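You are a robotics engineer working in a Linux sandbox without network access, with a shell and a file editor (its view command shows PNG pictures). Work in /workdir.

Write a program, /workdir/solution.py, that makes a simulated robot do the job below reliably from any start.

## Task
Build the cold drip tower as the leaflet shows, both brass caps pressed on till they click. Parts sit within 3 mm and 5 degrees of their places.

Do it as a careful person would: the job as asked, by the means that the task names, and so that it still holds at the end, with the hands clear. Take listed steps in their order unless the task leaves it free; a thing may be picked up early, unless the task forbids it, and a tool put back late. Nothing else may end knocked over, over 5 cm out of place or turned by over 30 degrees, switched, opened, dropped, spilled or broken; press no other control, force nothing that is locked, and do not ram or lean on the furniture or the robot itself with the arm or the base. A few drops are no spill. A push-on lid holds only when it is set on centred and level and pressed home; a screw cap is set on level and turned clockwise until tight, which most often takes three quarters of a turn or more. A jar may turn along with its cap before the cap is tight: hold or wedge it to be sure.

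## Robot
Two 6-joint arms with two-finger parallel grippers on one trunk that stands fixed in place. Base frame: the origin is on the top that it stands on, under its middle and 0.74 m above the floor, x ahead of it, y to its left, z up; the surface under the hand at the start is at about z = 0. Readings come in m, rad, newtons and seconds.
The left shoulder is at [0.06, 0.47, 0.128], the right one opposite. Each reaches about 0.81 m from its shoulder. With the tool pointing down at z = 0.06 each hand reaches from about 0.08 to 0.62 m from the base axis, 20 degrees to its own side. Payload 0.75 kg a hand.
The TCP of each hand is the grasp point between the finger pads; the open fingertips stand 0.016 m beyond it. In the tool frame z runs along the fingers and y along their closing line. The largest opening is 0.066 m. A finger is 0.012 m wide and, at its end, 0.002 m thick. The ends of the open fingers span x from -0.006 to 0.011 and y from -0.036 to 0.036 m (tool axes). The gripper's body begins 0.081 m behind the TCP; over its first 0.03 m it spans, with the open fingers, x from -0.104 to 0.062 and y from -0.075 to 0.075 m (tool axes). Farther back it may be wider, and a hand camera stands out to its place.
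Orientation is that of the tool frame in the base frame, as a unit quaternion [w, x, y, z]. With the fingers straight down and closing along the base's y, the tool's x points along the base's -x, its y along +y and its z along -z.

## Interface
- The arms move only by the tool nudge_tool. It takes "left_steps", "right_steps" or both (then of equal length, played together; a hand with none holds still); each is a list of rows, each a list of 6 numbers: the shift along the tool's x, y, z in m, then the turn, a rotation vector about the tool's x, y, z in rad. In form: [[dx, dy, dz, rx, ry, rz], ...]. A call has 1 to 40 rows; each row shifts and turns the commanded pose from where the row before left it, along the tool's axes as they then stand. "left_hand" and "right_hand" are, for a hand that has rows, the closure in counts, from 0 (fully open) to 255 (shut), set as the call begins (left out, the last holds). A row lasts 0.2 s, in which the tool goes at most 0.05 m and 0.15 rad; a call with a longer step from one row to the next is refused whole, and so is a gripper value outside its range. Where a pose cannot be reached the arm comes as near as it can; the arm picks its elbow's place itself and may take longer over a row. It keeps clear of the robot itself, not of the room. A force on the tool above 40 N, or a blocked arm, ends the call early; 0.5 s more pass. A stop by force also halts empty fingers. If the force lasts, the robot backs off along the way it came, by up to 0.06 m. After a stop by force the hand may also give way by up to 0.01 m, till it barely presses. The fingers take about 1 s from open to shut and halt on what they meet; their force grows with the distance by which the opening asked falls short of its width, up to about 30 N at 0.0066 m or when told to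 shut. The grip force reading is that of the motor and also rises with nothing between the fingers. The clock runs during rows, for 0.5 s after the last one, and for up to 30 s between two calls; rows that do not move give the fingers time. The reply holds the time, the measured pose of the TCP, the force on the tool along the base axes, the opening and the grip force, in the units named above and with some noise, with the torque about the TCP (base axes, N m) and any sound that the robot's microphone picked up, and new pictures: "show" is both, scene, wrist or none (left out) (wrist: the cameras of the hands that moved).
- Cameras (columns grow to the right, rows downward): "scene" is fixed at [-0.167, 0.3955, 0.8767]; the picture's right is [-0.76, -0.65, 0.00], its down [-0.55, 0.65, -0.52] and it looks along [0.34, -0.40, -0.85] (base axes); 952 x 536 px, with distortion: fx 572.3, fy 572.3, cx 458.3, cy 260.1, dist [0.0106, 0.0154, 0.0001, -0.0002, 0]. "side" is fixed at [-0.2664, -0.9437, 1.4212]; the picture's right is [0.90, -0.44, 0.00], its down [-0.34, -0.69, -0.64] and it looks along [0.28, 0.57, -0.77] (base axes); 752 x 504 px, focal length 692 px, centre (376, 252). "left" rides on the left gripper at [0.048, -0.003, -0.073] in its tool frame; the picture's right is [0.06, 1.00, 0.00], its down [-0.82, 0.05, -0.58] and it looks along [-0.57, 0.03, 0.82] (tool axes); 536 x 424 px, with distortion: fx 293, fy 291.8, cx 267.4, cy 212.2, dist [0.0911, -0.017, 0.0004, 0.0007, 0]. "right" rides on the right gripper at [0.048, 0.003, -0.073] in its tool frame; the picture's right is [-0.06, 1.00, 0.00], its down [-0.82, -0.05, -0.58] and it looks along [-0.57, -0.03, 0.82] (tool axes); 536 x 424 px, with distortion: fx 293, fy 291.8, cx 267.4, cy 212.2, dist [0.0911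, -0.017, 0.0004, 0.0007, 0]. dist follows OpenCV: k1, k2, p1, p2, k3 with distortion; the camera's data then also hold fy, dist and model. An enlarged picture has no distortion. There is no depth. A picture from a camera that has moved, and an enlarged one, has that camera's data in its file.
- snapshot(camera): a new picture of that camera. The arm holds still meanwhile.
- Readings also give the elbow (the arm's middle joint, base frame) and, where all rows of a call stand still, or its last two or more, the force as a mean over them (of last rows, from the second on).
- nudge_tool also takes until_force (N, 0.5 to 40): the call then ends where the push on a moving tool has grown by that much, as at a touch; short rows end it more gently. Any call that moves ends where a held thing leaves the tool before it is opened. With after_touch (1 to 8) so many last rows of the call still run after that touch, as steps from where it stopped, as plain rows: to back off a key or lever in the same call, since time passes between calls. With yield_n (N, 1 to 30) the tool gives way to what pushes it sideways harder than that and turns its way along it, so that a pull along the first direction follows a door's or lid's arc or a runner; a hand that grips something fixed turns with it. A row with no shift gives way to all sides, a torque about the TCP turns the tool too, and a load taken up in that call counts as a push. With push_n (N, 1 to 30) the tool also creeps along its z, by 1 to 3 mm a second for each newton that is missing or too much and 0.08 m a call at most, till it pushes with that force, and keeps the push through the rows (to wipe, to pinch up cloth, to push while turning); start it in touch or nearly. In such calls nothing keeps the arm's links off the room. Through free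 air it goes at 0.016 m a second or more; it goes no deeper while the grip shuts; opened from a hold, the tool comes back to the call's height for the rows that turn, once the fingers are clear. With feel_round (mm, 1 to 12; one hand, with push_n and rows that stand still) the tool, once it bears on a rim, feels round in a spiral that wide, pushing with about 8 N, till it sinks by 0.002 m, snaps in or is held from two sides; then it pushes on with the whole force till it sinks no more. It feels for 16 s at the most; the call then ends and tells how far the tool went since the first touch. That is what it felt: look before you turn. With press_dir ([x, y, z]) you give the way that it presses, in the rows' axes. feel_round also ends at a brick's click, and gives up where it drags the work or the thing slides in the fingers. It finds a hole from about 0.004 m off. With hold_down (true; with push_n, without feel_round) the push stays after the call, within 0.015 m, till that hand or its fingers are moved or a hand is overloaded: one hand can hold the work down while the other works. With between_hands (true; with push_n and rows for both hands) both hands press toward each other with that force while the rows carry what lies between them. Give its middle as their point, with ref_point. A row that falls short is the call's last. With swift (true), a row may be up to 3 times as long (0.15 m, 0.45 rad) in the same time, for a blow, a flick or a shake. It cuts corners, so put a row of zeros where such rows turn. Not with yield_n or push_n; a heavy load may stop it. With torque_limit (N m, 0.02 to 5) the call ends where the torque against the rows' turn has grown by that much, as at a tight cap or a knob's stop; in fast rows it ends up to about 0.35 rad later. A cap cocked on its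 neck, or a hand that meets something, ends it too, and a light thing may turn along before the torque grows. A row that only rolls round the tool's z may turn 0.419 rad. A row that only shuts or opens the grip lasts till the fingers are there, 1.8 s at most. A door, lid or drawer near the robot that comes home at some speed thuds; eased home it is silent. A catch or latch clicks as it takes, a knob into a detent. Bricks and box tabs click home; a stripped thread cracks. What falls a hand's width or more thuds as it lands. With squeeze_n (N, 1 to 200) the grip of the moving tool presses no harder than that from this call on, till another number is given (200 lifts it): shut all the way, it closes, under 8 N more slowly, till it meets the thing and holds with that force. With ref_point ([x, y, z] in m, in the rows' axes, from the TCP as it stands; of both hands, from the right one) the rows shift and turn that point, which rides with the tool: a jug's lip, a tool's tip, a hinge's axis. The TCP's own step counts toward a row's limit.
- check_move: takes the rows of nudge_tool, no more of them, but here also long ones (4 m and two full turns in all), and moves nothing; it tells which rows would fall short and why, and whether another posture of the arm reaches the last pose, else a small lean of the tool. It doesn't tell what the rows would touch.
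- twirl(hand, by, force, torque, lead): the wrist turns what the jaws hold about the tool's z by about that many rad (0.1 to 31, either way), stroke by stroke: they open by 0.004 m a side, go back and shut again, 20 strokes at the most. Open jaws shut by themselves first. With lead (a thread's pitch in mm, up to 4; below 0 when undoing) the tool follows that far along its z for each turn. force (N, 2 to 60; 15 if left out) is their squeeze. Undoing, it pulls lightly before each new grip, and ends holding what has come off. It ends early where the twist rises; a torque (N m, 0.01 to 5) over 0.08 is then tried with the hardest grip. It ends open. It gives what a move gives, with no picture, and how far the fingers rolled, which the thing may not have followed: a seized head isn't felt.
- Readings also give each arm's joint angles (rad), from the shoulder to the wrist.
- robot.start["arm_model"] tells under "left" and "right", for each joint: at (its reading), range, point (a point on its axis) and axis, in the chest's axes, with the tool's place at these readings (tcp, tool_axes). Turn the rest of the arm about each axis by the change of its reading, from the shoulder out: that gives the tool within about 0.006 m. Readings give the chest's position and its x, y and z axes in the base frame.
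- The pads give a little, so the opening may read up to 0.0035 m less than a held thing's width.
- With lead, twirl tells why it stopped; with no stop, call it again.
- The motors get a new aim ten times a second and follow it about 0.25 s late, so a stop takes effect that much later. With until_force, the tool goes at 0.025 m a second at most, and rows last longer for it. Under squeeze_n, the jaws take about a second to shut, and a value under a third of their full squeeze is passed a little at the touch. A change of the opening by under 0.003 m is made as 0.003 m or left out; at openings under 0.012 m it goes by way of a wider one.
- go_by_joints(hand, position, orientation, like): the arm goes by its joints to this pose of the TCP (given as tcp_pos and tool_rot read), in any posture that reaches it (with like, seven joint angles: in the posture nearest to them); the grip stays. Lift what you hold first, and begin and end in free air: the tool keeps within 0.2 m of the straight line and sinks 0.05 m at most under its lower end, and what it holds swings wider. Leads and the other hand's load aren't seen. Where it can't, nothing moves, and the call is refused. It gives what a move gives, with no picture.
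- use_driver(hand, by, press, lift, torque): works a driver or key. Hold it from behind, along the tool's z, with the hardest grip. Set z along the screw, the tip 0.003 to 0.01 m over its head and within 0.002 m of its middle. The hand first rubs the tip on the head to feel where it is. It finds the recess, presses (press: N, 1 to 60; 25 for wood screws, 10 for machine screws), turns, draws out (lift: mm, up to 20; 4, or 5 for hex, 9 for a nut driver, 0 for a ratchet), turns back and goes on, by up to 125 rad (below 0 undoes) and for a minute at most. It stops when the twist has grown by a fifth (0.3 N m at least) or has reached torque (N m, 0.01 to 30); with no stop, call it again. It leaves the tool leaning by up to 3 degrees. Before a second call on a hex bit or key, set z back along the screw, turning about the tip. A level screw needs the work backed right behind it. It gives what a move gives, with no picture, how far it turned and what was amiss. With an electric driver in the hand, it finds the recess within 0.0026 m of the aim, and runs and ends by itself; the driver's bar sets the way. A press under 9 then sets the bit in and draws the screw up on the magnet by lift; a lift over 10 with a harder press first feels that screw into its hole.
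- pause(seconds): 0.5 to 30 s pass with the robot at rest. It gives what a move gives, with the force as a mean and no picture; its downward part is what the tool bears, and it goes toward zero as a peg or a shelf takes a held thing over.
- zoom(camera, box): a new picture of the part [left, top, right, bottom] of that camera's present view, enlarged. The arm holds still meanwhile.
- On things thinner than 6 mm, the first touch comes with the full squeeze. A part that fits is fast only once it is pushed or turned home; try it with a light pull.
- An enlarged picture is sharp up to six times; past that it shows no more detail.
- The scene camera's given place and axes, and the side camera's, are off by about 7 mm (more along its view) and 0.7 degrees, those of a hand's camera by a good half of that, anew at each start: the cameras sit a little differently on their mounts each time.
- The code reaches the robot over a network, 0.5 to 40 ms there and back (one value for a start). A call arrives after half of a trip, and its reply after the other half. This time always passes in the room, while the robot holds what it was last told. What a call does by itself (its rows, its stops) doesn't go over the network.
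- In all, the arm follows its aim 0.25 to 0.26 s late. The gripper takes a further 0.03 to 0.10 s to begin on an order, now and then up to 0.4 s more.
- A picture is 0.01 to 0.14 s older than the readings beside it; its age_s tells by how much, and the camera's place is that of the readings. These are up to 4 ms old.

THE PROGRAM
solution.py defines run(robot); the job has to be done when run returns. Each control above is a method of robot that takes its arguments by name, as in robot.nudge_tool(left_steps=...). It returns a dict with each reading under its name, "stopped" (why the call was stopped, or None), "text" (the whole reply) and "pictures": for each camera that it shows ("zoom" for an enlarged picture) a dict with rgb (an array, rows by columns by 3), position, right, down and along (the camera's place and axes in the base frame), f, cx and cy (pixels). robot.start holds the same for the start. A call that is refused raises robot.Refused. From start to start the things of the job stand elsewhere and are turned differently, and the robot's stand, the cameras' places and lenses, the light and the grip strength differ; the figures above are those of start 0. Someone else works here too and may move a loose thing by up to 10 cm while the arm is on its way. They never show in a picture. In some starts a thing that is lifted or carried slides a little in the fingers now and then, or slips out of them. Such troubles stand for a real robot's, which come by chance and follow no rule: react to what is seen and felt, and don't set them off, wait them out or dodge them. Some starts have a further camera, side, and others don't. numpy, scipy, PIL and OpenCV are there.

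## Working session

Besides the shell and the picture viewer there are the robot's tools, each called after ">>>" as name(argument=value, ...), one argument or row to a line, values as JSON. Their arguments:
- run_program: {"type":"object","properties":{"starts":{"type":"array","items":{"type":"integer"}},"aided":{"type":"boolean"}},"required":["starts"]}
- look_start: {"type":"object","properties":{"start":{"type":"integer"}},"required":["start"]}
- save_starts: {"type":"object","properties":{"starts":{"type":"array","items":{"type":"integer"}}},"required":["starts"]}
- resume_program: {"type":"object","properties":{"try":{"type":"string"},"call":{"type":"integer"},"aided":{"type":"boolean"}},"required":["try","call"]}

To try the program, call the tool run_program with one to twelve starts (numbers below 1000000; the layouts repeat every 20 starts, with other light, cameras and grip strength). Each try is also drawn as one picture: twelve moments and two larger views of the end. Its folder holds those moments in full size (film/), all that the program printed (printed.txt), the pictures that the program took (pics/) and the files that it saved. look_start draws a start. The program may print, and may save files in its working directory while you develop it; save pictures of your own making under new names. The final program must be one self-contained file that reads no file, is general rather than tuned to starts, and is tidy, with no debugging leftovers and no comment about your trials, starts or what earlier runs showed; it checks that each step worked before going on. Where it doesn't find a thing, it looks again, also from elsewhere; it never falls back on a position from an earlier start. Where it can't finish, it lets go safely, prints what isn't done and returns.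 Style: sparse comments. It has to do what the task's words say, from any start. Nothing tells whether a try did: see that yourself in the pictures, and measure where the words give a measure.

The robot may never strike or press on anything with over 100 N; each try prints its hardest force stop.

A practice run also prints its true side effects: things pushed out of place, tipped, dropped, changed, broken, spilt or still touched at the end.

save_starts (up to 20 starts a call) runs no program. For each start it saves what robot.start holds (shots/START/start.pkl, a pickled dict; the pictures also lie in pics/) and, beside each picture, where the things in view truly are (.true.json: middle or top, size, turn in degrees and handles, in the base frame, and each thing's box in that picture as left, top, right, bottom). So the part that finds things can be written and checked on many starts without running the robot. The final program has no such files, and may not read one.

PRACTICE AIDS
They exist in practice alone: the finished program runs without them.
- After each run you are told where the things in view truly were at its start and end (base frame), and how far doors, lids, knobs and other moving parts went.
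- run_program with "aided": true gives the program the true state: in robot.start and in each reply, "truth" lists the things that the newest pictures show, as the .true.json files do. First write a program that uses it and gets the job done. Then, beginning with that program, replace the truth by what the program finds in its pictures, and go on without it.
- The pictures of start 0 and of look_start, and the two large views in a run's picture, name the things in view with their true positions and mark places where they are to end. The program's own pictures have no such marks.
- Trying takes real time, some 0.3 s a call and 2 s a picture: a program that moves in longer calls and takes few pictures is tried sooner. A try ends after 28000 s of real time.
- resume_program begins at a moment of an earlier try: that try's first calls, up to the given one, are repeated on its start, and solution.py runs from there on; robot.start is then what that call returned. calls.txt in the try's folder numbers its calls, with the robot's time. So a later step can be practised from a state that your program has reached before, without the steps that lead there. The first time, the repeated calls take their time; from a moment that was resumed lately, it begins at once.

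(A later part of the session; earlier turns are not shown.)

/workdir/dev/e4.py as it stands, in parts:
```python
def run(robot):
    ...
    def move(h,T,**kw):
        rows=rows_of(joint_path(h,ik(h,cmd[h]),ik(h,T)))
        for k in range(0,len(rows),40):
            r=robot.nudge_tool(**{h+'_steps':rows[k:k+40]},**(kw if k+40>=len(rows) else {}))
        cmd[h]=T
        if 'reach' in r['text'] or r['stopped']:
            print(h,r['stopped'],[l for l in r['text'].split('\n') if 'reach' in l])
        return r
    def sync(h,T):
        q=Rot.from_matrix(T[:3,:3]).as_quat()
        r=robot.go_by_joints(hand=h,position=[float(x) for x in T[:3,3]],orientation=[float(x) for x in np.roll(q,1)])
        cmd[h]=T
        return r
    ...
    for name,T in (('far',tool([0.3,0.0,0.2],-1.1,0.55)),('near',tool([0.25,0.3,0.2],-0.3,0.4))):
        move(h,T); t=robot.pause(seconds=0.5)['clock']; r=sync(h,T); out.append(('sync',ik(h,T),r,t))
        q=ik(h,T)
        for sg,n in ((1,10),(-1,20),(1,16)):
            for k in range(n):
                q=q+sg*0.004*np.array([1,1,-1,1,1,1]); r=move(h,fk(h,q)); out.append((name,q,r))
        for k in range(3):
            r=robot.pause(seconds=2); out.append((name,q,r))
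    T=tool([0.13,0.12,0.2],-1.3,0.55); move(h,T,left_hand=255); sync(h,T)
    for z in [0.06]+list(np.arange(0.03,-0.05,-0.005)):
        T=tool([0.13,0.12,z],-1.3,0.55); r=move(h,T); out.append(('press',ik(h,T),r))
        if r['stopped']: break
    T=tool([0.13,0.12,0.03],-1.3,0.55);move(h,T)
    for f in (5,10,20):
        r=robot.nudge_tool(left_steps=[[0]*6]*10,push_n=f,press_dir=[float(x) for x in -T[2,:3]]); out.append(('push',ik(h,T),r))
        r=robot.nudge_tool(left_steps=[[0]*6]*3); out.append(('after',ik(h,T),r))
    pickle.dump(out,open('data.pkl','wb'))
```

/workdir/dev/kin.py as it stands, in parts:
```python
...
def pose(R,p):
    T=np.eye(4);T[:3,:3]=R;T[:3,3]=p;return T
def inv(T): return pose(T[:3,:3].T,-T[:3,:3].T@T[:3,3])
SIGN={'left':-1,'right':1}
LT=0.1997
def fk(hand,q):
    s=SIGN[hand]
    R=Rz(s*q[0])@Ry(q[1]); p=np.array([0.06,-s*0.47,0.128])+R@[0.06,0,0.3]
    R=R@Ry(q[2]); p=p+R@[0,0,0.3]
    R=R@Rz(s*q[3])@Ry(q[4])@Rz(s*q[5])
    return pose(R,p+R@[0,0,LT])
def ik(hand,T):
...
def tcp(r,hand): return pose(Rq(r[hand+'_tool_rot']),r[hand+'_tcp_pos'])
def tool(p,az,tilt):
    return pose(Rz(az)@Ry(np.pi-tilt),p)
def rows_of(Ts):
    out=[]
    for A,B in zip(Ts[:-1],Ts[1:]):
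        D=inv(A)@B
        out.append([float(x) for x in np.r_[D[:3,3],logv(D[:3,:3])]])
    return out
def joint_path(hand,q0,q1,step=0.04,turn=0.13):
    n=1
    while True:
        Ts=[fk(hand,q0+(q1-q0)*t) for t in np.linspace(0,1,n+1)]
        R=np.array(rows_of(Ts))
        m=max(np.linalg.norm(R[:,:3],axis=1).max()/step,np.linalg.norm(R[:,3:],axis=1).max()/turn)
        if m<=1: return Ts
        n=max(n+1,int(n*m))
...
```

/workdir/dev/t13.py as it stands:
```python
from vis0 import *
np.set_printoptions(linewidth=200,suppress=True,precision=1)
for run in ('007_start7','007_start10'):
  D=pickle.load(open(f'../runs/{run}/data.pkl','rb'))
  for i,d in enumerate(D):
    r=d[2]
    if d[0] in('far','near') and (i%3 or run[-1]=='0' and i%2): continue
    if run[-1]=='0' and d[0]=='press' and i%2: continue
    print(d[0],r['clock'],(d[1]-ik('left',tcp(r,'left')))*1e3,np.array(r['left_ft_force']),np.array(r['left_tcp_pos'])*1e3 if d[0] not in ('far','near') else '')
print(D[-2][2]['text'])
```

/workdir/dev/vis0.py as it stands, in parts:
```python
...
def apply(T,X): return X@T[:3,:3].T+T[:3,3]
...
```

View /workdir/runs/002_start7/pics/011_zoom.png

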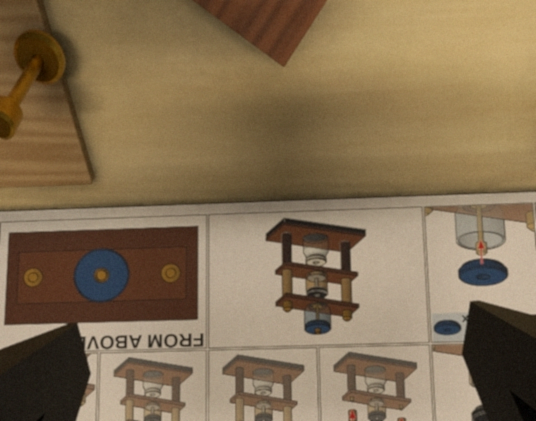

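View /workdir/v/f10.png

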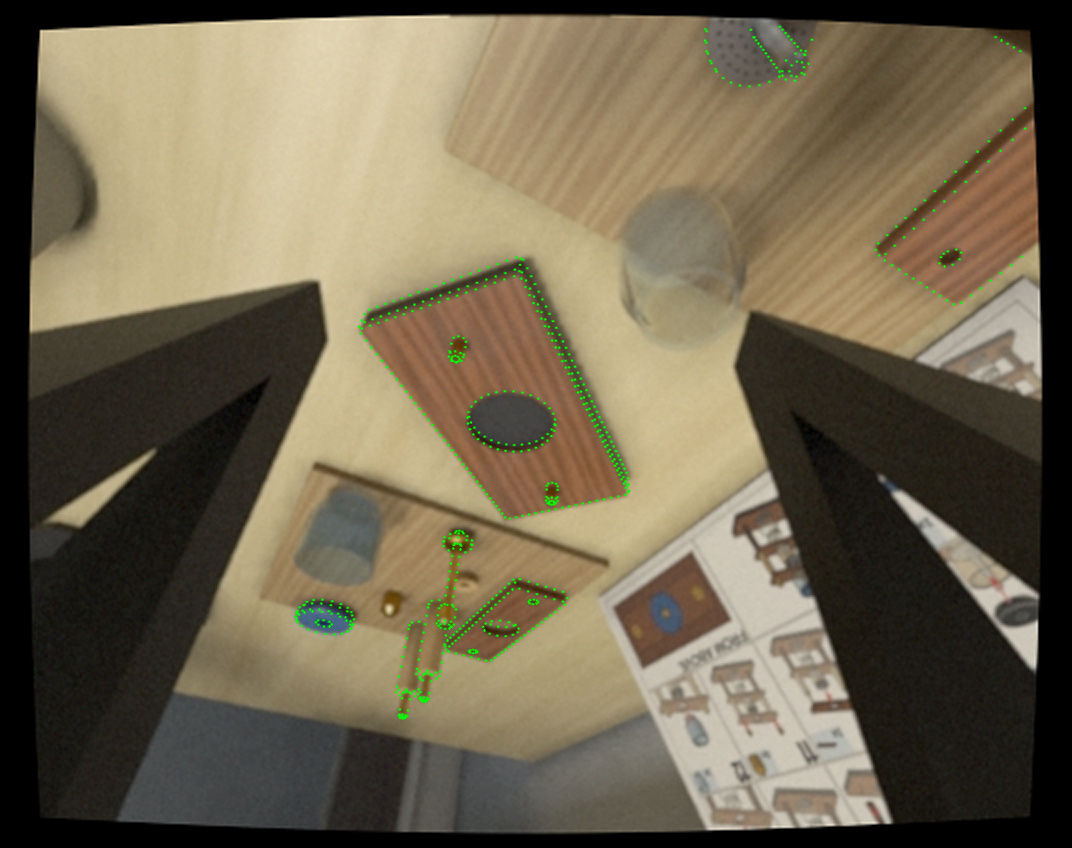

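```bash
cd /workdir; python3 - <<'E'
s=open('dev/e4.py').read()
a=s.index("    T=tool([0.13,0.12,0.2]")
s=s[:a]+'''    pickle.dump(out,open('data.pkl','wb'))
    b=robot.start['truth'][0]['centre']; az=np.arctan2(b[1]-0.47,b[0]-0.06)
    T=tool([b[0],b[1],0.2],az,0.55); move(h,T,left_hand=255); sync(h,T)
    for z in [0.07]+list(np.arange(0.045,-0.035,-0.004)):
        T=tool([b[0]-0.008*np.cos(az),b[1]-0.008*np.sin(az),z],az,0.55); r=move(h,T); out.append(('press',ik(h,T),r))
        if r['stopped']: break
    pickle.dump(out,open('data.pkl','wb'))
    T=tool([b[0]-0.008*np.cos(az),b[1]-0.008*np.sin(az),0.045],az,0.55);move(h,T);sync(h,T)
    for f in (5,10,20,30):
        r=robot.nudge_tool(left_steps=[[0]*6]*10,push_n=f,press_dir=[float(x) for x in -T[2,:3]]); out.append(('push',ik(h,T),r))
        print(r['text'][:300])
        r=robot.nudge_tool(left_steps=[[0]*6]*3); out.append(('after',ik(h,T),r))
    pickle.dump(out,open('data.pkl','wb'))
'''
open('dev/e4.py','w').write(s)
E
cat dev/kin.py dev/e4.py > solution.py
```

```text
(no output)
```

>>> run_program(
  starts=[7,10],
  aided=true,
)

```text
start 7: the program ran to its end; ended at 129 s after 138 calls; force stops 1, the hardest at 40 N; side effects: drip base is still touched; picture: runs/008_start7/film.png
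truly, at the start (base frame, m): drip tower base middle [0.298, -0.017, 0.017], turned 143.0 degrees; long dark post middle [0.368, 0.33, 0.064], turned -90.0 degrees; short pale post middle [0.368, -0.31, 0.057], turned -90.0 degrees; wooden deck middle [0.427, 0.346, 0.015], turned 91.0 degrees; long dark post middle [0.368, 0.27, 0.064], turned -90.0 degrees; short pale post middle [0.368, -0.37, 0.057], turned -90.0 degrees; wooden deck middle [0.436, -0.305, 0.015], turned -90.0 degrees; glass carafe middle [0.325, 0.155, 0.04], turned 25.0 degrees; white carafe lid middle [0.234, 0.179, 0.017], turned 115.0 degrees; amber coffee chamber middle [0.293, 0.325, 0.037], turned -90.0 degrees; filter plunger middle [0.31, 0.259, 0.037], turned 57.0 degrees; black chamber lid middle [0.204, 0.311, 0.017], turned 116.0 degrees; blue water glass middle [0.271, -0.197, 0.04], turned 139.0 degrees; drip needle middle [0.397, -0.158, 0.051], turned 27.0 degrees; blue lid middle [0.286, -0.379, 0.017], turned 11.0 degrees; brass cap middle [0.436, 0.142, 0.021], turned -90.0 degrees
truly, at the end (base frame, m): drip tower base middle [0.298, -0.017, 0.017], turned 143.0 degrees; long dark post middle [0.368, 0.33, 0.064], turned -90.0 degrees; short pale post middle [0.368, -0.31, 0.057], turned -90.0 degrees; wooden deck middle [0.427, 0.346, 0.015], turned 91.0 degrees; long dark post middle [0.368, 0.27, 0.064], turned -90.0 degrees; short pale post middle [0.368, -0.37, 0.057], turned -90.0 degrees; wooden deck middle [0.436, -0.305, 0.015], turned -90.0 degrees; glass carafe middle [0.325, 0.155, 0.04], turned 25.0 degrees; white carafe lid middle [0.234, 0.179, 0.017], turned 115.0 degrees; amber coffee chamber middle [0.293, 0.325, 0.037], turned -90.0 degrees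; filter plunger middle [0.31, 0.259, 0.037], turned 57.0 degrees; black chamber lid middle [0.204, 0.311, 0.017], turned 116.0 degrees; blue water glass middle [0.271, -0.197, 0.04], turned 139.0 degrees; drip needle middle [0.397, -0.158, 0.051], turned 27.0 degrees; blue lid middle [0.286, -0.379, 0.017], turned 11.0 degrees; brass cap middle [0.436, 0.142, 0.021], turned -90.0 degrees
left stopped in row 1 (left hand): the force on the tool passed its limit at 40 N (the readings are from after the stop); the commanded pose is now the measured one []
clock: 117.0
left_tcp_pos: [0.2948, -0.0107, 0.0287]
left_tool_rot: [0.232, 0.51, 0.816, -0.145]
left_ft_force: [-0.7, 0.9, 9.3]
left_mean force: [-1.06, 1.97, 4.12]
left_moment: [0.11, 0.01, -0.02]
left_width: 0.0
left_finger_force: 0.1
left_joint angles: [1.115, 0.454, 0.0, 1.733, 0.003, 0.403, -0
clock: 120.6
left_tcp_pos: [0.2956, -0.0124, 0.0286]
left_tool_rot: [0.237, 0.509, 0.814, -0.148]
left_ft_force: [-1.8, 3.3, 13.4]
left_mean force: [-1.38, 2.09, 10.17]
left_moment: [0.12, 0.05, -0.03]
left_width: 0.0
left_finger_force: 0.0
left_joint angles: [1.115, 0.456, 0.0, 1.735, 0.003, 0.386,
clock: 124.3
left_tcp_pos: [0.2986, -0.018, 0.0285]
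left_tool_rot: [0.253, 0.507, 0.809, -0.159]
left_ft_force: [-2.5, 5.5, 21.3]
left_mean force: [-2.21, 4.35, 17.46]
left_moment: [0.13, 0.05, 0.0]
left_width: 0.0
left_finger_force: 0.1
left_joint angles: [1.115, 0.464, 0.0, 1.738, 0.005, 0.335, -0
clock: 127.9
left_tcp_pos: [0.3013, -0.0242, 0.0284]
left_tool_rot: [0.269, 0.503, 0.804, -0.168]
left_ft_force: [-5.4, 10.9, 31.6]
left_mean force: [-4.48, 8.65, 27.56]
left_moment: [0.17, 0.12, -0.02]
left_width: 0.0
left_finger_force: 0.2
left_joint angles: [1.115, 0.473, 0.0, 1.74, 0.007, 0.283,

start 10: the program ran to its end; ended at 133 s after 137 calls; force stops 2, the hardest at 41 N; side effects: drip base is still touched; picture: runs/008_start10/film.png
truly, at the start (base frame, m): drip tower base middle [0.307, -0.021, 0.017], turned 141.0 degrees; long dark post middle [0.368, 0.33, 0.064], turned -90.0 degrees; short pale post middle [0.368, -0.31, 0.057], turned -90.0 degrees; wooden deck middle [0.436, 0.265, 0.015], turned -90.0 degrees; long dark post middle [0.368, 0.27, 0.064], turned -90.0 degrees; short pale post middle [0.368, -0.37, 0.057], turned -90.0 degrees; wooden deck middle [0.436, -0.305, 0.015], turned -90.0 degrees; glass carafe middle [0.32, 0.131, 0.04], turned 108.0 degrees; white carafe lid middle [0.152, 0.295, 0.007], turned 146.0 degrees; amber coffee chamber middle [0.286, 0.361, 0.037], turned -4.0 degrees; filter plunger middle [0.293, 0.22, 0.037], turned 22.0 degrees; black chamber lid middle [0.233, 0.285, 0.017], turned -90.0 degrees; blue water glass middle [0.243, -0.174, 0.04], turned -178.0 degrees; drip needle middle [0.333, -0.174, 0.051], turned 92.0 degrees; blue lid middle [0.272, -0.389, 0.017], turned -143.0 degrees; brass cap middle [0.297, 0.286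, 0.021], turned -118.0 degrees
truly, at the end (base frame, m): drip tower base middle [0.307, -0.021, 0.017], turned 141.0 degrees; long dark post middle [0.368, 0.33, 0.064], turned -90.0 degrees; short pale post middle [0.368, -0.31, 0.057], turned -90.0 degrees; wooden deck middle [0.436, 0.265, 0.015], turned -90.0 degrees; long dark post middle [0.368, 0.27, 0.064], turned -90.0 degrees; short pale post middle [0.368, -0.37, 0.057], turned -90.0 degrees; wooden deck middle [0.436, -0.305, 0.015], turned -90.0 degrees; glass carafe middle [0.32, 0.131, 0.04], turned 108.0 degrees; white carafe lid middle [0.152, 0.295, 0.007], turned 146.0 degrees; amber coffee chamber middle [0.286, 0.361, 0.037], turned -4.0 degrees; filter plunger middle [0.293, 0.22, 0.037], turned 22.0 degrees; black chamber lid middle [0.233, 0.285, 0.017], turned -90.0 degrees; blue water glass middle [0.243, -0.174, 0.04], turned -178.0 degrees; drip needle middle [0.333, -0.174, 0.051], turned 92.0 degrees; blue lid middle [0.272, -0.389, 0.017], turned -143.0 degrees; brass cap middle [0.297, 0.286, 0.021], turned -118.0 degrees
left stopped in row 1 (left hand): the force on the tool passed its limit at 40 N (the readings are from after the stop); the commanded pose is now the measured one []
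clock: 120.1
left_tcp_pos: [0.3037, -0.015, 0.0292]
left_tool_rot: [0.233, 0.506, 0.818, -0.144]
left_ft_force: [0.0, -0.7, 9.3]
left_mean force: [0.06, -0.18, 4.75]
left_moment: [0.11, 0.04, 0.02]
left_width: 0.0
left_finger_force: 0.0
left_joint angles: [1.105, 0.473, 0.0, 1.696, 0.003, 0.419, -0.
clock: 123.7
left_tcp_pos: [0.3043, -0.0159, 0.0292]
left_tool_rot: [0.236, 0.506, 0.817, -0.146]
left_ft_force: [-0.9, 3.0, 14.1]
left_mean force: [-1.27, 2.11, 10.18]
left_moment: [0.21, 0.12, 0.01]
left_width: 0.0
left_finger_force: 0.1
left_joint angles: [1.105, 0.475, 0.0, 1.698, 0.003, 0.408, 
clock: 127.4
left_tcp_pos: [0.3065, -0.0206, 0.0292]
left_tool_rot: [0.249, 0.503, 0.813, -0.154]
left_ft_force: [-4.8, 8.5, 22.6]
left_mean force: [-2.87, 5.73, 17.96]
left_moment: [0.23, 0.14, 0.01]
left_width: 0.0
left_finger_force: 0.0
left_joint angles: [1.105, 0.48, 0.0, 1.702, 0.003, 0.367, -
clock: 131.1
left_tcp_pos: [0.3098, -0.0268, 0.0289]
left_tool_rot: [0.265, 0.5, 0.808, -0.164]
left_ft_force: [-5.8, 12.5, 31.7]
left_mean force: [-5.18, 9.86, 27.22]
left_moment: [0.27, 0.15, 0.0]
left_width: 0.0
left_finger_force: 0.0
left_joint angles: [1.105, 0.49, 0.0, 1.703, 0.005, 0.312, -0.
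```

```bash
cd /workdir/dev; sed -i "s/007_start7','007_start10/008_start7','008_start10/" t13.py; python3 t13.py
```

```text
sync 8.4 [ 2.2  0.  -4.5 -0.9  2.6  4.8] [ 0.6 -0.1  2.1] [300.7   0.9 198.5]
far 10.6 [  1.9   1.7 -16.8   6.8   8.7  -1.7] [-1.7  2.  -0.6] 
far 12.7 [  3.3  -2.1 -15.5   4.8  -1.5   2.1] [-3.1  5.1 -0.8] 
far 14.9 [  2.6  -2.9 -15.3   6.6   0.3  -1.5] [-2.4  4.3 -1.6] 
far 17.0 [ -2.3 -11.2  -7.2  -2.5  -6.2  -1. ] [-1.1  2.1 -0.7] 
far 19.2 [ -0.4 -23.2   4.   -2.3 -10.4   3. ] [ 0.6 -2.3  1.2] 
far 21.3 [ -2.8 -34.3   5.4  -1.5  -9.2   0.3] [ 1.6 -4.2  0.9] 
far 23.5 [ -0.6 -44.7   4.2 -10.9  -8.8   4.3] [ 2.3 -5.2  0.7] 
far 25.6 [ -2.4 -39.2  -4.2  -9.6   0.6   3. ] [ 1.9 -5.5  1.1] 
far 27.8 [ -3.1 -42.2   2.   -6.5  -4.9   1.6] [ 3.2 -5.4 -0.5] 
far 29.9 [ -1.8 -38.4  -4.6  -7.7   0.3   3. ] [ 2.9 -5.9  1.7] 
far 32.1 [  5.6 -26.1 -14.6  -2.7   1.3   7.9] [ 0.4  1.  -1.5] 
far 34.2 [  2.5 -13.1 -18.9   4.3   4.6   1.4] [-1.5  4.3 -1.3] 
far 36.4 [  3.1  -2.2 -16.9  -1.1  -1.9   1.9] [-1.6  4.4 -1.8] 
far 38.5 [  3.5  -4.4 -13.1   0.6  -3.   -0.2] [-2.7  3.8 -2.2] 
far 40.9 [  4.7  -3.8 -15.4   4.2  -2.7   2.1] [-2.9  4.4 -1.3] 
far 46.8 [  3.2  -3.3 -16.8  -3.3   3.6   0.7] [-1.5  3.2  0.2] 
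sync 53.4 [ -1.9 -15.7  -1.6  -3.1  -1.1   8. ] [ 0.1 -1.4  0.2] [249.6 298.9 195.3]
near 54.1 [  0.8 -11.   -6.4   1.5   2.8   0.1] [ 0.4 -1.1  0.4] 
near 56.2 [  1.8   1.  -12.4   2.9  -0.7   2.1] [-1.3  2.2 -2.8] 
near 58.4 [  0.8   0.2 -14.9  -0.3   4.4  -1.1] [-1.1  3.4 -2.9] 
near 60.5 [  0.9   1.6 -15.5  -0.8   2.2   1.1] [-0.8  2.9 -3.3] 
near 62.7 [ -4.8 -10.6  -2.6  -4.5  -7.8  -2.4] [ 0.2 -0.4 -0.6] 
near 64.8 [ -5.2 -22.6   3.4   4.1  -5.   -9.8] [ 2.4 -2.7  1.4] 
near 67.0 [ -3.9 -20.4   3.6  -7.8  -5.9  -3.3] [ 1.9 -3.6  1.1] 
near 69.1 [  0.3 -20.5   3.   -4.8  -6.2  -2. ] [ 0.9 -3.2  2.6] 
near 71.3 [ -3.6 -18.8   2.7  -4.8  -5.4  -4. ] [ 1.4 -3.5  0.8] 
near 73.4 [  1.1 -18.4   1.   -8.1  -1.6   7. ] [ 1.4 -2.4  2. ] 
near 75.6 [  0.5 -16.   -3.6  -1.4   1.1  -2. ] [ 1.5 -2.1  0.6] 
near 77.7 [  0.4  -2.7 -15.3  -0.6  -1.   -1.4] [-0.2  1.  -2.9] 
near 79.9 [  3.4   8.8 -17.8  -0.4   1.6   7.3] [-1.8  2.6 -2.1] 
near 82.0 [  1.    4.8 -16.9  -3.2   2.3   5. ] [-1.6  2.3 -2.7] 
near 84.2 [ 3.3 -1.7 -8.5 -2.1 -2.2 -0.3] [-2.7  2.1 -2. ] 
near 86.3 [  5.8   1.6 -13.8  -2.6   1.2   3.6] [-1.   2.1 -1.7] 
near 93.8 [ 1.5  1.4 -8.6 -1.8 -1.4  2.2] [-1.6  2.1 -1.6] 
press 98.2 [  2.1  -9.1  14.1  -3.  -12.7   4.2] [ 0.7 -1.   0.7] [296. -11.  69.]
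press 98.9 [ 2.9 -8.   7.3 -4.4 -7.   6.2] [ 1.  -1.3  2.6] [295.8  -9.8  42.6]
press 99.6 [ 1.8 -4.8  5.1 -0.8 -6.4  2.4] [ 1.1 -0.5  1.5] [295.4  -9.6  39.6]
press 100.4 [ 2.1 -4.9  5.4 -1.1 -6.5  2.8] [ 0.3 -1.4  2. ] [295.5  -9.6  35.6]
press 101.1 [ 1.7 -3.8  3.5 -0.7 -5.7  2.2] [1.7 0.2 2.1] [295.2  -9.3  31.6]
press 101.8 [ 2.3 -1.3  3.  -3.1 -5.   4.7] [ 0.3 -0.6  3.3] [295.4  -9.4  28.8]
press 102.5 [ 2.6  4.4  5.7 -4.8 -6.1  7.4] [0.2 1.5 6. ] [296.  -10.6  28.7]
press 103.2 [ 2.4 10.5  5.5 -5.2 -1.4  5.2] [0.  0.9 8.3] [296.5 -11.9  28.4]
press 103.9 [ 1.4 18.   5.5 -1.3  0.5  0.4] [-1.5  2.2 12.5] [296.8 -13.   28.6]
press 104.7 [ 2.1 25.1  5.2 -4.1  4.   2.7] [-1.4  3.4 14.7] [297.5 -14.1  28.7]
press 105.4 [ 2.5 31.1  8.  -9.3  0.9  8.5] [-1.1  3.7 16.6] [297.9 -15.2  28.6]
press 106.1 [ 2.5 37.6  8.9 -8.1  2.5  8.7] [-1.9  5.4 20.3] [298.6 -16.4  28.6]
press 106.8 [ 2.3 42.5 12.3 -8.2  1.9  8. ] [-2.5  5.9 21.4] [299.3 -18.   28.4]
press 107.5 [ 2.  51.5  9.1 -4.7  5.5  4.1] [-2.   6.1 23.7] [299.6 -18.5  28.5]
press 108.2 [ 1.9 56.7 10.9 -6.8  8.7  5.1] [-3.5  7.9 26.1] [300.3 -20.3  28.4]
press 109.0 [ 1.5 64.3 11.8 -6.   5.1  5.2] [-6.  10.2 27.5] [300.5 -21.   28.4]
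press 109.7 [ 1.5 71.1 11.4 -5.7  8.3  7.2] [-4.5  9.9 29. ] [301.1 -22.2  28.3]
press 110.4 [ 2.  77.5 14.  -7.   6.9  8.1] [-4.8 10.7 31.4] [302.  -23.6  28.6]
press 111.1 [ 2.  84.2 13.7 -9.5  7.8 11.5] [-6.4 12.9 33.2] [302.4 -24.6  28.3]
press 111.8 [ 1.5 90.9 13.  -2.6 11.5  2.6] [-6.1 12.6 36.3] [303.1 -25.8  28.2]
press 112.7 [-0.8 96.7 13.8 -5.8 13.2  4.2] [ 0.  -1.8  4. ] [302.5 -27.8  27.9]
push 117.0 [ -0.  -31.3 -13.2  -1.3  48.5   2. ] [-0.7  0.9  9.3] [294.8 -10.7  28.7]
after 118.1 [ -0.  -31.3 -13.2  -1.3  48.5   2. ] [-2.1  2.8 10.9] [294.8 -10.7  28.7]
push 120.6 [ -0.1 -33.3 -15.3  -1.   65.1   2.1] [-1.8  3.3 13.4] [295.6 -12.4  28.6]
after 121.8 [ -0.1 -33.3 -15.3  -1.   65.1   2.1] [-2.   3.7 14.3] [295.6 -12.4  28.6]
push 124.3 [  1.5 -41.2 -20.2 -10.8 118.   14. ] [-2.5  5.5 21.3] [298.6 -18.   28.5]
after 125.4 [  0.4 -41.7 -19.3  -2.3 117.    4. ] [-4.7  7.3 25.2] [298.6 -18.1  28.4]
push 127.9 [ -0.2 -51.4 -21.1  -2.  168.    3.5] [-5.4 10.9 31.6] [301.3 -24.2  28.4]
after 129.0 [  0.3 -51.7 -22.7  -6.5 173.    8.9] [-6.9 11.6 36.1] [301.4 -24.4  28.3]
sync 9.1 [ 0.3 -2.2  0.4 -2.8 -3.5  5.4] [-0.6 -1.5  2.5] [299.6   0.2 198.6]
far 13.6 [  3.4  -3.7 -18.3  -0.8   4.8   9.1] [-1.9  4.5 -1.7] 
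far 18.1 [  0.1 -13.7  -5.2  -4.8  -7.2   0.5] [ 0.3 -0.2  1. ] 
far 22.5 [ -3.5 -36.9  -4.3   3.4  -3.5  -5.2] [ 1.1 -2.3 -1.2] 
far 27.0 [ -2.  -38.9   0.9  -3.8  -7.1  -4.7] [ 2.9 -5.4  1.2] 
far 31.5 [ -1.2 -42.8   7.1  -8.   -9.9   5.7] [ 2.7 -5.   1.2] 
far 36.2 [  2.6 -15.5 -12.7  -2.   -1.7   8.9] [-1.5  3.1 -2.1] 
far 40.7 [  2.3  -3.1 -19.3   5.2   6.9  -3.2] [-2.2  4.3 -2. ] 
far 48.7 [  2.2  -6.8 -11.7   2.5  -1.6   0.8] [-1.7  6.  -1.4] 
sync 55.3 [ -1.7 -13.1   2.1  -5.2  -2.2   1.5] [ 0.9 -3.4  0.6] [249.6 298.4 197.1]
near 58.3 [ -2.    2.5 -14.7   3.7   5.3   1.3] [-0.6  1.5 -2.2] 
near 62.7 [  0.2  -0.1 -15.6   2.7   0.7  -2.4] [-1.1  2.8 -1.9] 
near 67.1 [ -3.9 -18.9   1.9  -3.   -3.5  -2.6] [ 0.9 -2.   2.5] 
near 71.5 [ -0.4 -18.8   2.6  -5.8  -3.6  -4.6] [ 1.9 -3.1  1.8] 
near 76.1 [  1.9 -18.3   3.   -7.3  -4.6  -0.2] [ 2.3 -2.1  1.9] 
near 80.5 [ -4.7   0.4 -11.6   7.8   1.8  -3.7] [-0.4  0.8  0.2] 
near 85.1 [  0.9   6.  -21.6   2.9   9.7  -1.8] [-1.2  2.9 -3.5] 
near 89.5 [  4.    2.6 -16.5  -2.3   2.6   3.4] [-0.9  1.8 -3. ] 
press 101.5 [ 2.5 -5.8 -0.7 -5.3 -5.2  7.4] [ 1.6 -1.1  0.8] [303.5 -12.2  66.1]
press 103.0 [ 2.3 -6.6  1.3 -5.7 -3.8  4.9] [ 1.1 -0.5  1.8] [303.7 -12.8  37.5]
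press 104.4 [ 2.2 -6.5  3.5 -5.7 -6.1  4.9] [ 0.7 -1.2  1.7] [303.8 -13.1  30.1]
press 105.9 [ 1.8  6.   5.7 -5.5 -8.4  4.9] [-0.8  1.3  7.5] [304.4 -14.6  29.4]
press 107.4 [ 1.5 17.9  9.5 -4.4 -7.4  4.1] [-2.6  4.8 14.3] [305.6 -17.1  29.3]
press 108.8 [ 0.9 30.3 11.9 -2.7 -5.4  2.5] [-2.3  6.7 18.5] [306.6 -19.5  29.1]
press 110.3 [  2.1  43.6  14.  -11.2  -4.8  11.3] [-3.6  7.8 22.2] [307.8 -21.7  29.2]
press 111.8 [  2.6  57.7  13.2 -15.   -0.1  13.7] [-5.1 10.  26.8] [308.9 -23.8  29.2]
press 113.3 [  1.4  70.7  15.3 -10.3  -1.1   9. ] [-5.7 12.1 31.1] [309.7 -26.1  29. ]
press 114.7 [ 0.9 85.3 13.7 -6.9  3.   4.4] [-7.1 12.8 34.9] [310.7 -28.1  29. ]
push 120.1 [  0.1 -30.1 -12.5  -3.8  47.4   6.4] [ 0.  -0.7  9.3] [303.7 -15.   29.2]
after 121.2 [  0.1 -30.1 -12.5  -3.8  47.4   6.4] [-0.3 -0.8  8.5] [303.7 -15.   29.2]
push 123.7 [  0.7 -31.1 -14.   -6.   57.3   9.8] [-0.9  3.  14.1] [304.3 -15.9  29.2]
after 124.9 [ -0.2 -30.4 -15.9  -1.1  60.5   3.2] [-2.4  5.7 14.8] [304.2 -15.9  29.2]
push 127.4 [  0.2 -37.1 -17.4  -5.4  98.9   8.1] [-4.8  8.5 22.6] [306.5 -20.6  29.2]
after 128.5 [  0.3 -37.7 -16.9  -5.6  98.9   8.3] [-4.4 10.5 25.3] [306.6 -20.7  29.1]
push 131.1 [  0.7 -47.8 -18.1  -8.3 149.7  11.3] [-5.8 12.5 31.7] [309.8 -26.8  28.9]
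after 132.6 [ -0.6 -47.6 -22.3  -6.2 161.4   7.6] [ 0.2 -1.4  0.8] [309.5 -27.5  28.9]
clock: 131.1
left_tcp_pos: [0.3098, -0.0268, 0.0289]
left_tool_rot: [0.265, 0.5, 0.808, -0.164]
left_ft_force: [-5.8, 12.5, 31.7]
left_mean force: [-5.18, 9.86, 27.22]
left_moment: [0.27, 0.15, 0.0]
left_width: 0.0
left_finger_force: 0.0
left_joint angles: [1.105, 0.49, 0.0, 1.703, 0.005, 0.312, -0.007]
left_elbow: [0.147, 0.2971, 0.3652]
right_tcp_pos: [0.3467, -0.6823, 0.2437]
right_tool_rot: [-0.004, 0.344, 0.939, 0.015]
right_ft_force: [0.4, -0.8, 0.9]
right_mean force: [0.18, -0.08, 0.2]
right_moment: [0.0, 0.01, 0.0]
right_width: 0.0659
right_finger_force: 0.1
right_joint angles: [-0.651, 0.003, 0.0, 1.517, 0.024, 1.639, 0.051]
right_elbow: [0.1078, -0.5069, 0.4281]
left joints allow a turn about the tool's z of: [2.967, -2.967]
chest position: [0.0, 0.0, 0.128]
chest axes: [[1.0, 0.0, 0.0003], [0.0, 1.0, 0.0], [-0.0003, 0.0, 1.0]]
stops so far: 1, the hardest at 40 N
```

```bash
cd /workdir/dev; python3 - <<'E'
import pickle,numpy as np
s=pickle.load(open('../shots/0/start.pkl','rb'))
for j in s['arm_model']['left']['joints'] if 'joints' in s['arm_model']['left'] else s['arm_model']['left']: print(j)
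print(s.keys())
E
cat > t14.py <<'E'
from vis0 import *
np.set_printoptions(linewidth=200,suppress=True,precision=2)
def cam_nom(h):
    s=-SIGN[h]
    R=Rot.from_matrix(np.c_[[s*0.06,1,0.001],[-.817,s*.049,-.575],[-.574,s*.035,.818]]).as_matrix()
    return pose(R,[0.048,-s*0.003,-0.073])
rng=np.random.default_rng(0)
G=np.stack(np.meshgrid(np.arange(.1,.521,.03),np.arange(-.17,.54,.03),[.03]),-1).reshape(-1,3)
G=G[(np.hypot(G[:,0]-.06,G[:,1]-.47)>.13)]
W=np.where(G[:,1]<0,.6,1.)
box=np.array([[x,y,z] for x in(-.104,.062) for y in(-.075,.075) for z in(-.081,-.15)]+[[0,.04,.016],[0,-.04,.016]])
C=[]
while len(C)<6000:
    p=np.array([rng.uniform(.15,.42),rng.uniform(.08,.5),rng.uniform(.19,.28)]).round(2);az=round(rng.uniform(-np.pi,np.pi),1);t=round(rng.uniform(-.7,.4),1)
    T=tool(p,az,t);q=ik('left',T)
    if q is None or not(-.6<q[0]<1.2 and .6<q[2]<2.5 and abs(q[3])<1.3 and .5<q[4]<2.0 and abs(q[5])<2.4): continue
    B=apply(T,box)
    if B[:,2].min()<.17 or (B[B[:,0]>.43,2]<.29).any() or B[:,1].min()<.04 or np.hypot(B[:,0],B[:,1]).min()<.2 or np.hypot(B[:,0]-.06,B[:,1]-.47).min()<.1: continue
    K=T@cam_nom('left');X=apply(inv(K),G);u=X[:,:2]/X[:,2:]*293
    vis=(X[:,2]>0)&(abs(u[:,0])<225)&(u[:,1]>-185)&(u[:,1]<170)&((u[:,1]<-80)|(abs(u[:,0])<80+(u[:,1]+80)*.35))
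    d=G-K[:3,3];L=np.linalg.norm(d,axis=1);d/=L[:,None]
    vis&=d[:,2]<-.5
    C.append((p,az,t,q,(vis*(.3/L)**2)[:,None,None]*(np.eye(3)-d[:,:,None]*d[:,None]),vis))
I=np.array([c[4] for c in C],np.float32)
def val(L): return -(W/ (np.linalg.det(L+.25*np.eye(3,dtype=np.float32)))**.33).sum(-1)
N=9;sel=[]
for it in range(N*3):
    if len(sel)==N: sel.pop(0)
    sel.append(int(val(I[sel].sum(0)+I).argmax()))
import itertools
Q=np.array([C[k][3] for k in sel]);q0=np.array([.72,.2,1.34,0,1.6,.72])
D=abs(Q[:,None]-Q[None]).max(2)
o=min(itertools.permutations(range(N)),key=lambda o:abs(Q[o[0]]-q0).max()+sum(D[a,b] for a,b in zip(o,o[1:])))
for k in o: c=C[sel[k]];print((*[float(x) for x in c[0]],c[1],c[2]),',',c[3],c[5].sum())
n=sum(C[k][5].astype(int) for k in sel)
for y in np.unique(G[:,1])[::-1]: print('%5.2f'%y,''.join(str(v) for v in n[G[:,1]==y]).rjust(16))
E
OMP_NUM_THREADS=1 python3 t14.py
```

```text
at
range
point
axis
slides
tcp
tool_axes
dict_keys(['stopped', 'text', 'clock', 'left_tcp_pos', 'left_tool_rot', 'left_ft_force', 'left_moment', 'left_width', 'left_finger_force', 'left_joint angles', 'left_elbow', 'right_tcp_pos', 'right_tool_rot', 'right_ft_force', 'right_moment', 'right_width', 'right_finger_force', 'right_joint angles', 'right_elbow', 'chest position', 'chest axes', 'pictures', 'arm_model'])
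(0.37, 0.13, 0.27, 1.5, -0.2) , [0.77 0.28 1.07 0.15 1.66 2.29] 173
(0.2, 0.4, 0.2, -0.2, -0.1) , [ 0.43 -0.61  2.22  0.02  1.64  0.23] 121
(0.17, 0.31, 0.25, -1.3, -0.1) , [ 1.   -0.48  1.96 -0.03  1.76 -0.31] 194
(0.26, 0.17, 0.22, -1.4, -0.1) , [ 1.    0.06  1.52 -0.04  1.65 -0.4 ] 145
(0.39, 0.19, 0.26, -1.8, -0.1) , [ 0.74  0.31  1.05 -0.09  1.83 -1.08] 164
(0.33, 0.3, 0.26, -1.7, -0.1) , [ 0.62 -0.1   1.59 -0.09  1.7  -1.09] 217
(0.36, 0.49, 0.21, -1.6, 0.0) , [-0.07 -0.19  1.84  0.    1.49 -1.67] 140
(0.38, 0.47, 0.27, -1.9, -0.1) , [ 0.06 -0.14  1.6  -0.1   1.66 -1.85] 216
(0.41, 0.15, 0.25, -2.9, -0.2) , [ 0.81  0.35  1.03 -0.17  1.66 -2.11] 159
 0.52     343333333333
 0.49     443334444444
 0.46     333444444444
 0.43     222344444333
 0.40     223555444233
 0.37    1344555544422
 0.34  123456667666543
 0.31  123446555666543
 0.28  234445555666543
 0.25  244446666875533
 0.22  233668888787633
 0.19  344677888878743
 0.16  445666787776542
 0.13  445677888777641
 0.10  335566777766631
 0.07  335667777776641
 0.04  244566666655553
 0.01  333666666555653
-0.02  333555565555653
-0.05  335555544444542
-0.08  345555444444333
-0.11  345554444433333
-0.14  245544433333333
-0.17  133333333333321
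```

```bash
cd /workdir/dev; python3 - <<'E'
import pickle,numpy as np
s=pickle.load(open('../shots/0/start.pkl','rb'))
print(s['arm_model']['left']['range'],s['arm_model']['right']['range'])
print(s['pictures']['left'].keys())
E
cat > e5.py <<'E'
import os,socket
SURVEY=[(0.37,0.13,0.27,1.5,-0.2),(0.2,0.4,0.2,-0.2,-0.1),(0.17,0.31,0.25,-1.3,-0.1),(0.26,0.17,0.22,-1.4,-0.1),(0.26,0.16,0.2,-1.1,0.4),(0.39,0.19,0.26,-1.8,-0.1),
 (0.41,0.15,0.25,-2.9,-0.2),(0.3,0.32,0.22,-1.9,0.4),(0.33,0.3,0.26,-1.7,-0.1),(0.38,0.47,0.27,-1.9,-0.1),(0.36,0.49,0.21,-1.6,0.0)]
class Arm:
    def __init__(self,h): self.h=h; self.bias=np.zeros((2,6)); self.dir=np.zeros(6)
    def lag(self,q,d):
        w=fk(self.h,q); r=np.hypot(*(w[:2,3]-w[:2,2]*LT-[0.06,-SIGN[self.h]*0.47]))
        c=np.array([0,-0.055*r,-0.005,0,-0.002,0]); b=np.array([0.002,0.006+0.03*r,0.009,0.003,0.005,0.003])
        return c+d*b+np.where(d>0,self.bias[0],self.bias[1])
def run(robot):
    print(socket.gethostname(),os.cpu_count(),os.path.exists('/workdir/dev/kin.py'),os.getcwd())
    t=time.time(); A=np.random.rand(1000,1000); A@A; print(time.time()-t)
    arms={h:Arm(h) for h in SIGN}; log=[]
    def read(r):
        for h,a in arms.items(): a.q=ik(h,tcp(r,h))
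    def sync(h):
        a=arms[h]; T=fk(h,a.q)
        r=robot.go_by_joints(hand=h,position=T[:3,3].tolist(),orientation=np.roll(Rot.from_matrix(T[:3,:3]).as_quat(),1).tolist())
        a.cmd=a.q.copy(); read(r)
    def drive(goals,rest=1,learn=False,**kw):
        ends={};q0={}
        for h,q in goals.items():
            a=arms[h]; d=q-a.q; mv=abs(d)>np.array([.4,.6,.6,2,1.5,4])*1e-3
            a.dir=np.sign(d)*mv; q0[h]=a.q
            ends[h]=np.where(mv,q+a.lag(q,a.dir),a.cmd)
        n=max(len(joint_path(h,arms[h].cmd,e,0.03,0.1)) for h,e in ends.items())
        t=np.linspace(0,1,n); t=t-0.4*np.sin(2*np.pi*t)/(2*np.pi)
        rows={h:rows_of([fk(h,arms[h].cmd+(e-arms[h].cmd)*s) for s in t])+[[0.]*6]*rest for h,e in ends.items()}
        for k in range(0,n-1+rest,40):
            r=robot.nudge_tool(**{h+'_steps':v[k:k+40] for h,v in rows.items()},**(kw if k+40>=n-1+rest else {}))
        read(r)
        for h,e in ends.items():
            a=arms[h]; a.cmd=e
            log.append((h,goals[h],e,q0[h],a.q,a.dir,learn,{k:v for k,v in r.items() if k!='pictures'}))
            if learn:
                err=e-a.q-a.lag(a.q,a.dir)
                for j in range(6):
                    if a.dir[j]: a.bias[int(a.dir[j]<0),j]+=0.6*err[j]
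        if 'reach' in r['text'] or r['stopped']:
            print(r['stopped'],[l for l in r['text'].split('\n') if 'reach' in l])
            for h in ends: sync(h)
        return r
    read(robot.start)
    for h in SIGN: sync(h)
    out=[]
    for x,y,z,az,tilt in SURVEY:
        r=drive({h:ik(h,tool([x,-s*y-0.02*(s>0),z],-s*az,tilt)) for h,s in SIGN.items()},show='wrist')
        out.append(r)
    start={k:v for k,v in robot.start.items() if k!='pictures'}
    pickle.dump((start,out),open('data.pkl','wb'))
    b=np.array(robot.start['truth'][0]['centre']); rng=np.random.default_rng(int(abs(b[1])*1e3))
    for h,s in SIGN.items():
        home=arms[h].q
        az=np.arctan2(b[1]+s*0.47,b[0]-0.06)
        drive({h:ik(h,tool([b[0],b[1]-s*0.1,0.25],az,0.6))})
        for z in (0.2,0.12):
            p=np.array([b[0],b[1],z])
            for k in range(2):
                p=p+rng.normal(0,0.002,3)
                for it in range(4): drive({h:ik(h,tool(p,az,0.6))},learn=True)
            for k in range(6):
                p=p-[0,0,0.003]; drive({h:ik(h,tool(p,az,0.6))},learn=True)
        drive({h:ik(h,tool([b[0],b[1]-s*0.1,0.25],az,0.6))}); drive({h:home})
    pickle.dump(log,open('log.pkl','wb'))
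E
cat kin.py e5.py > ../solution.py
```

```text
[[-3.05433, 3.05433], [-1.81514, 1.22173], [0.0, 0.0], [0.03491, 3.10669], [-3.05433, 3.05433], [-1.8326, 2.19911], [-3.05433, 3.05433]] [[-3.05433, 3.05433], [-1.81514, 1.22173], [0.0, 0.0], [0.03491, 3.10669], [-3.05433, 3.05433], [-1.8326, 2.19911], [-3.05433, 3.05433]]
dict_keys(['position', 'right', 'down', 'along', 'f', 'cx', 'cy', 'fy', 'dist', 'model', 'age_s', 'rgb'])
```

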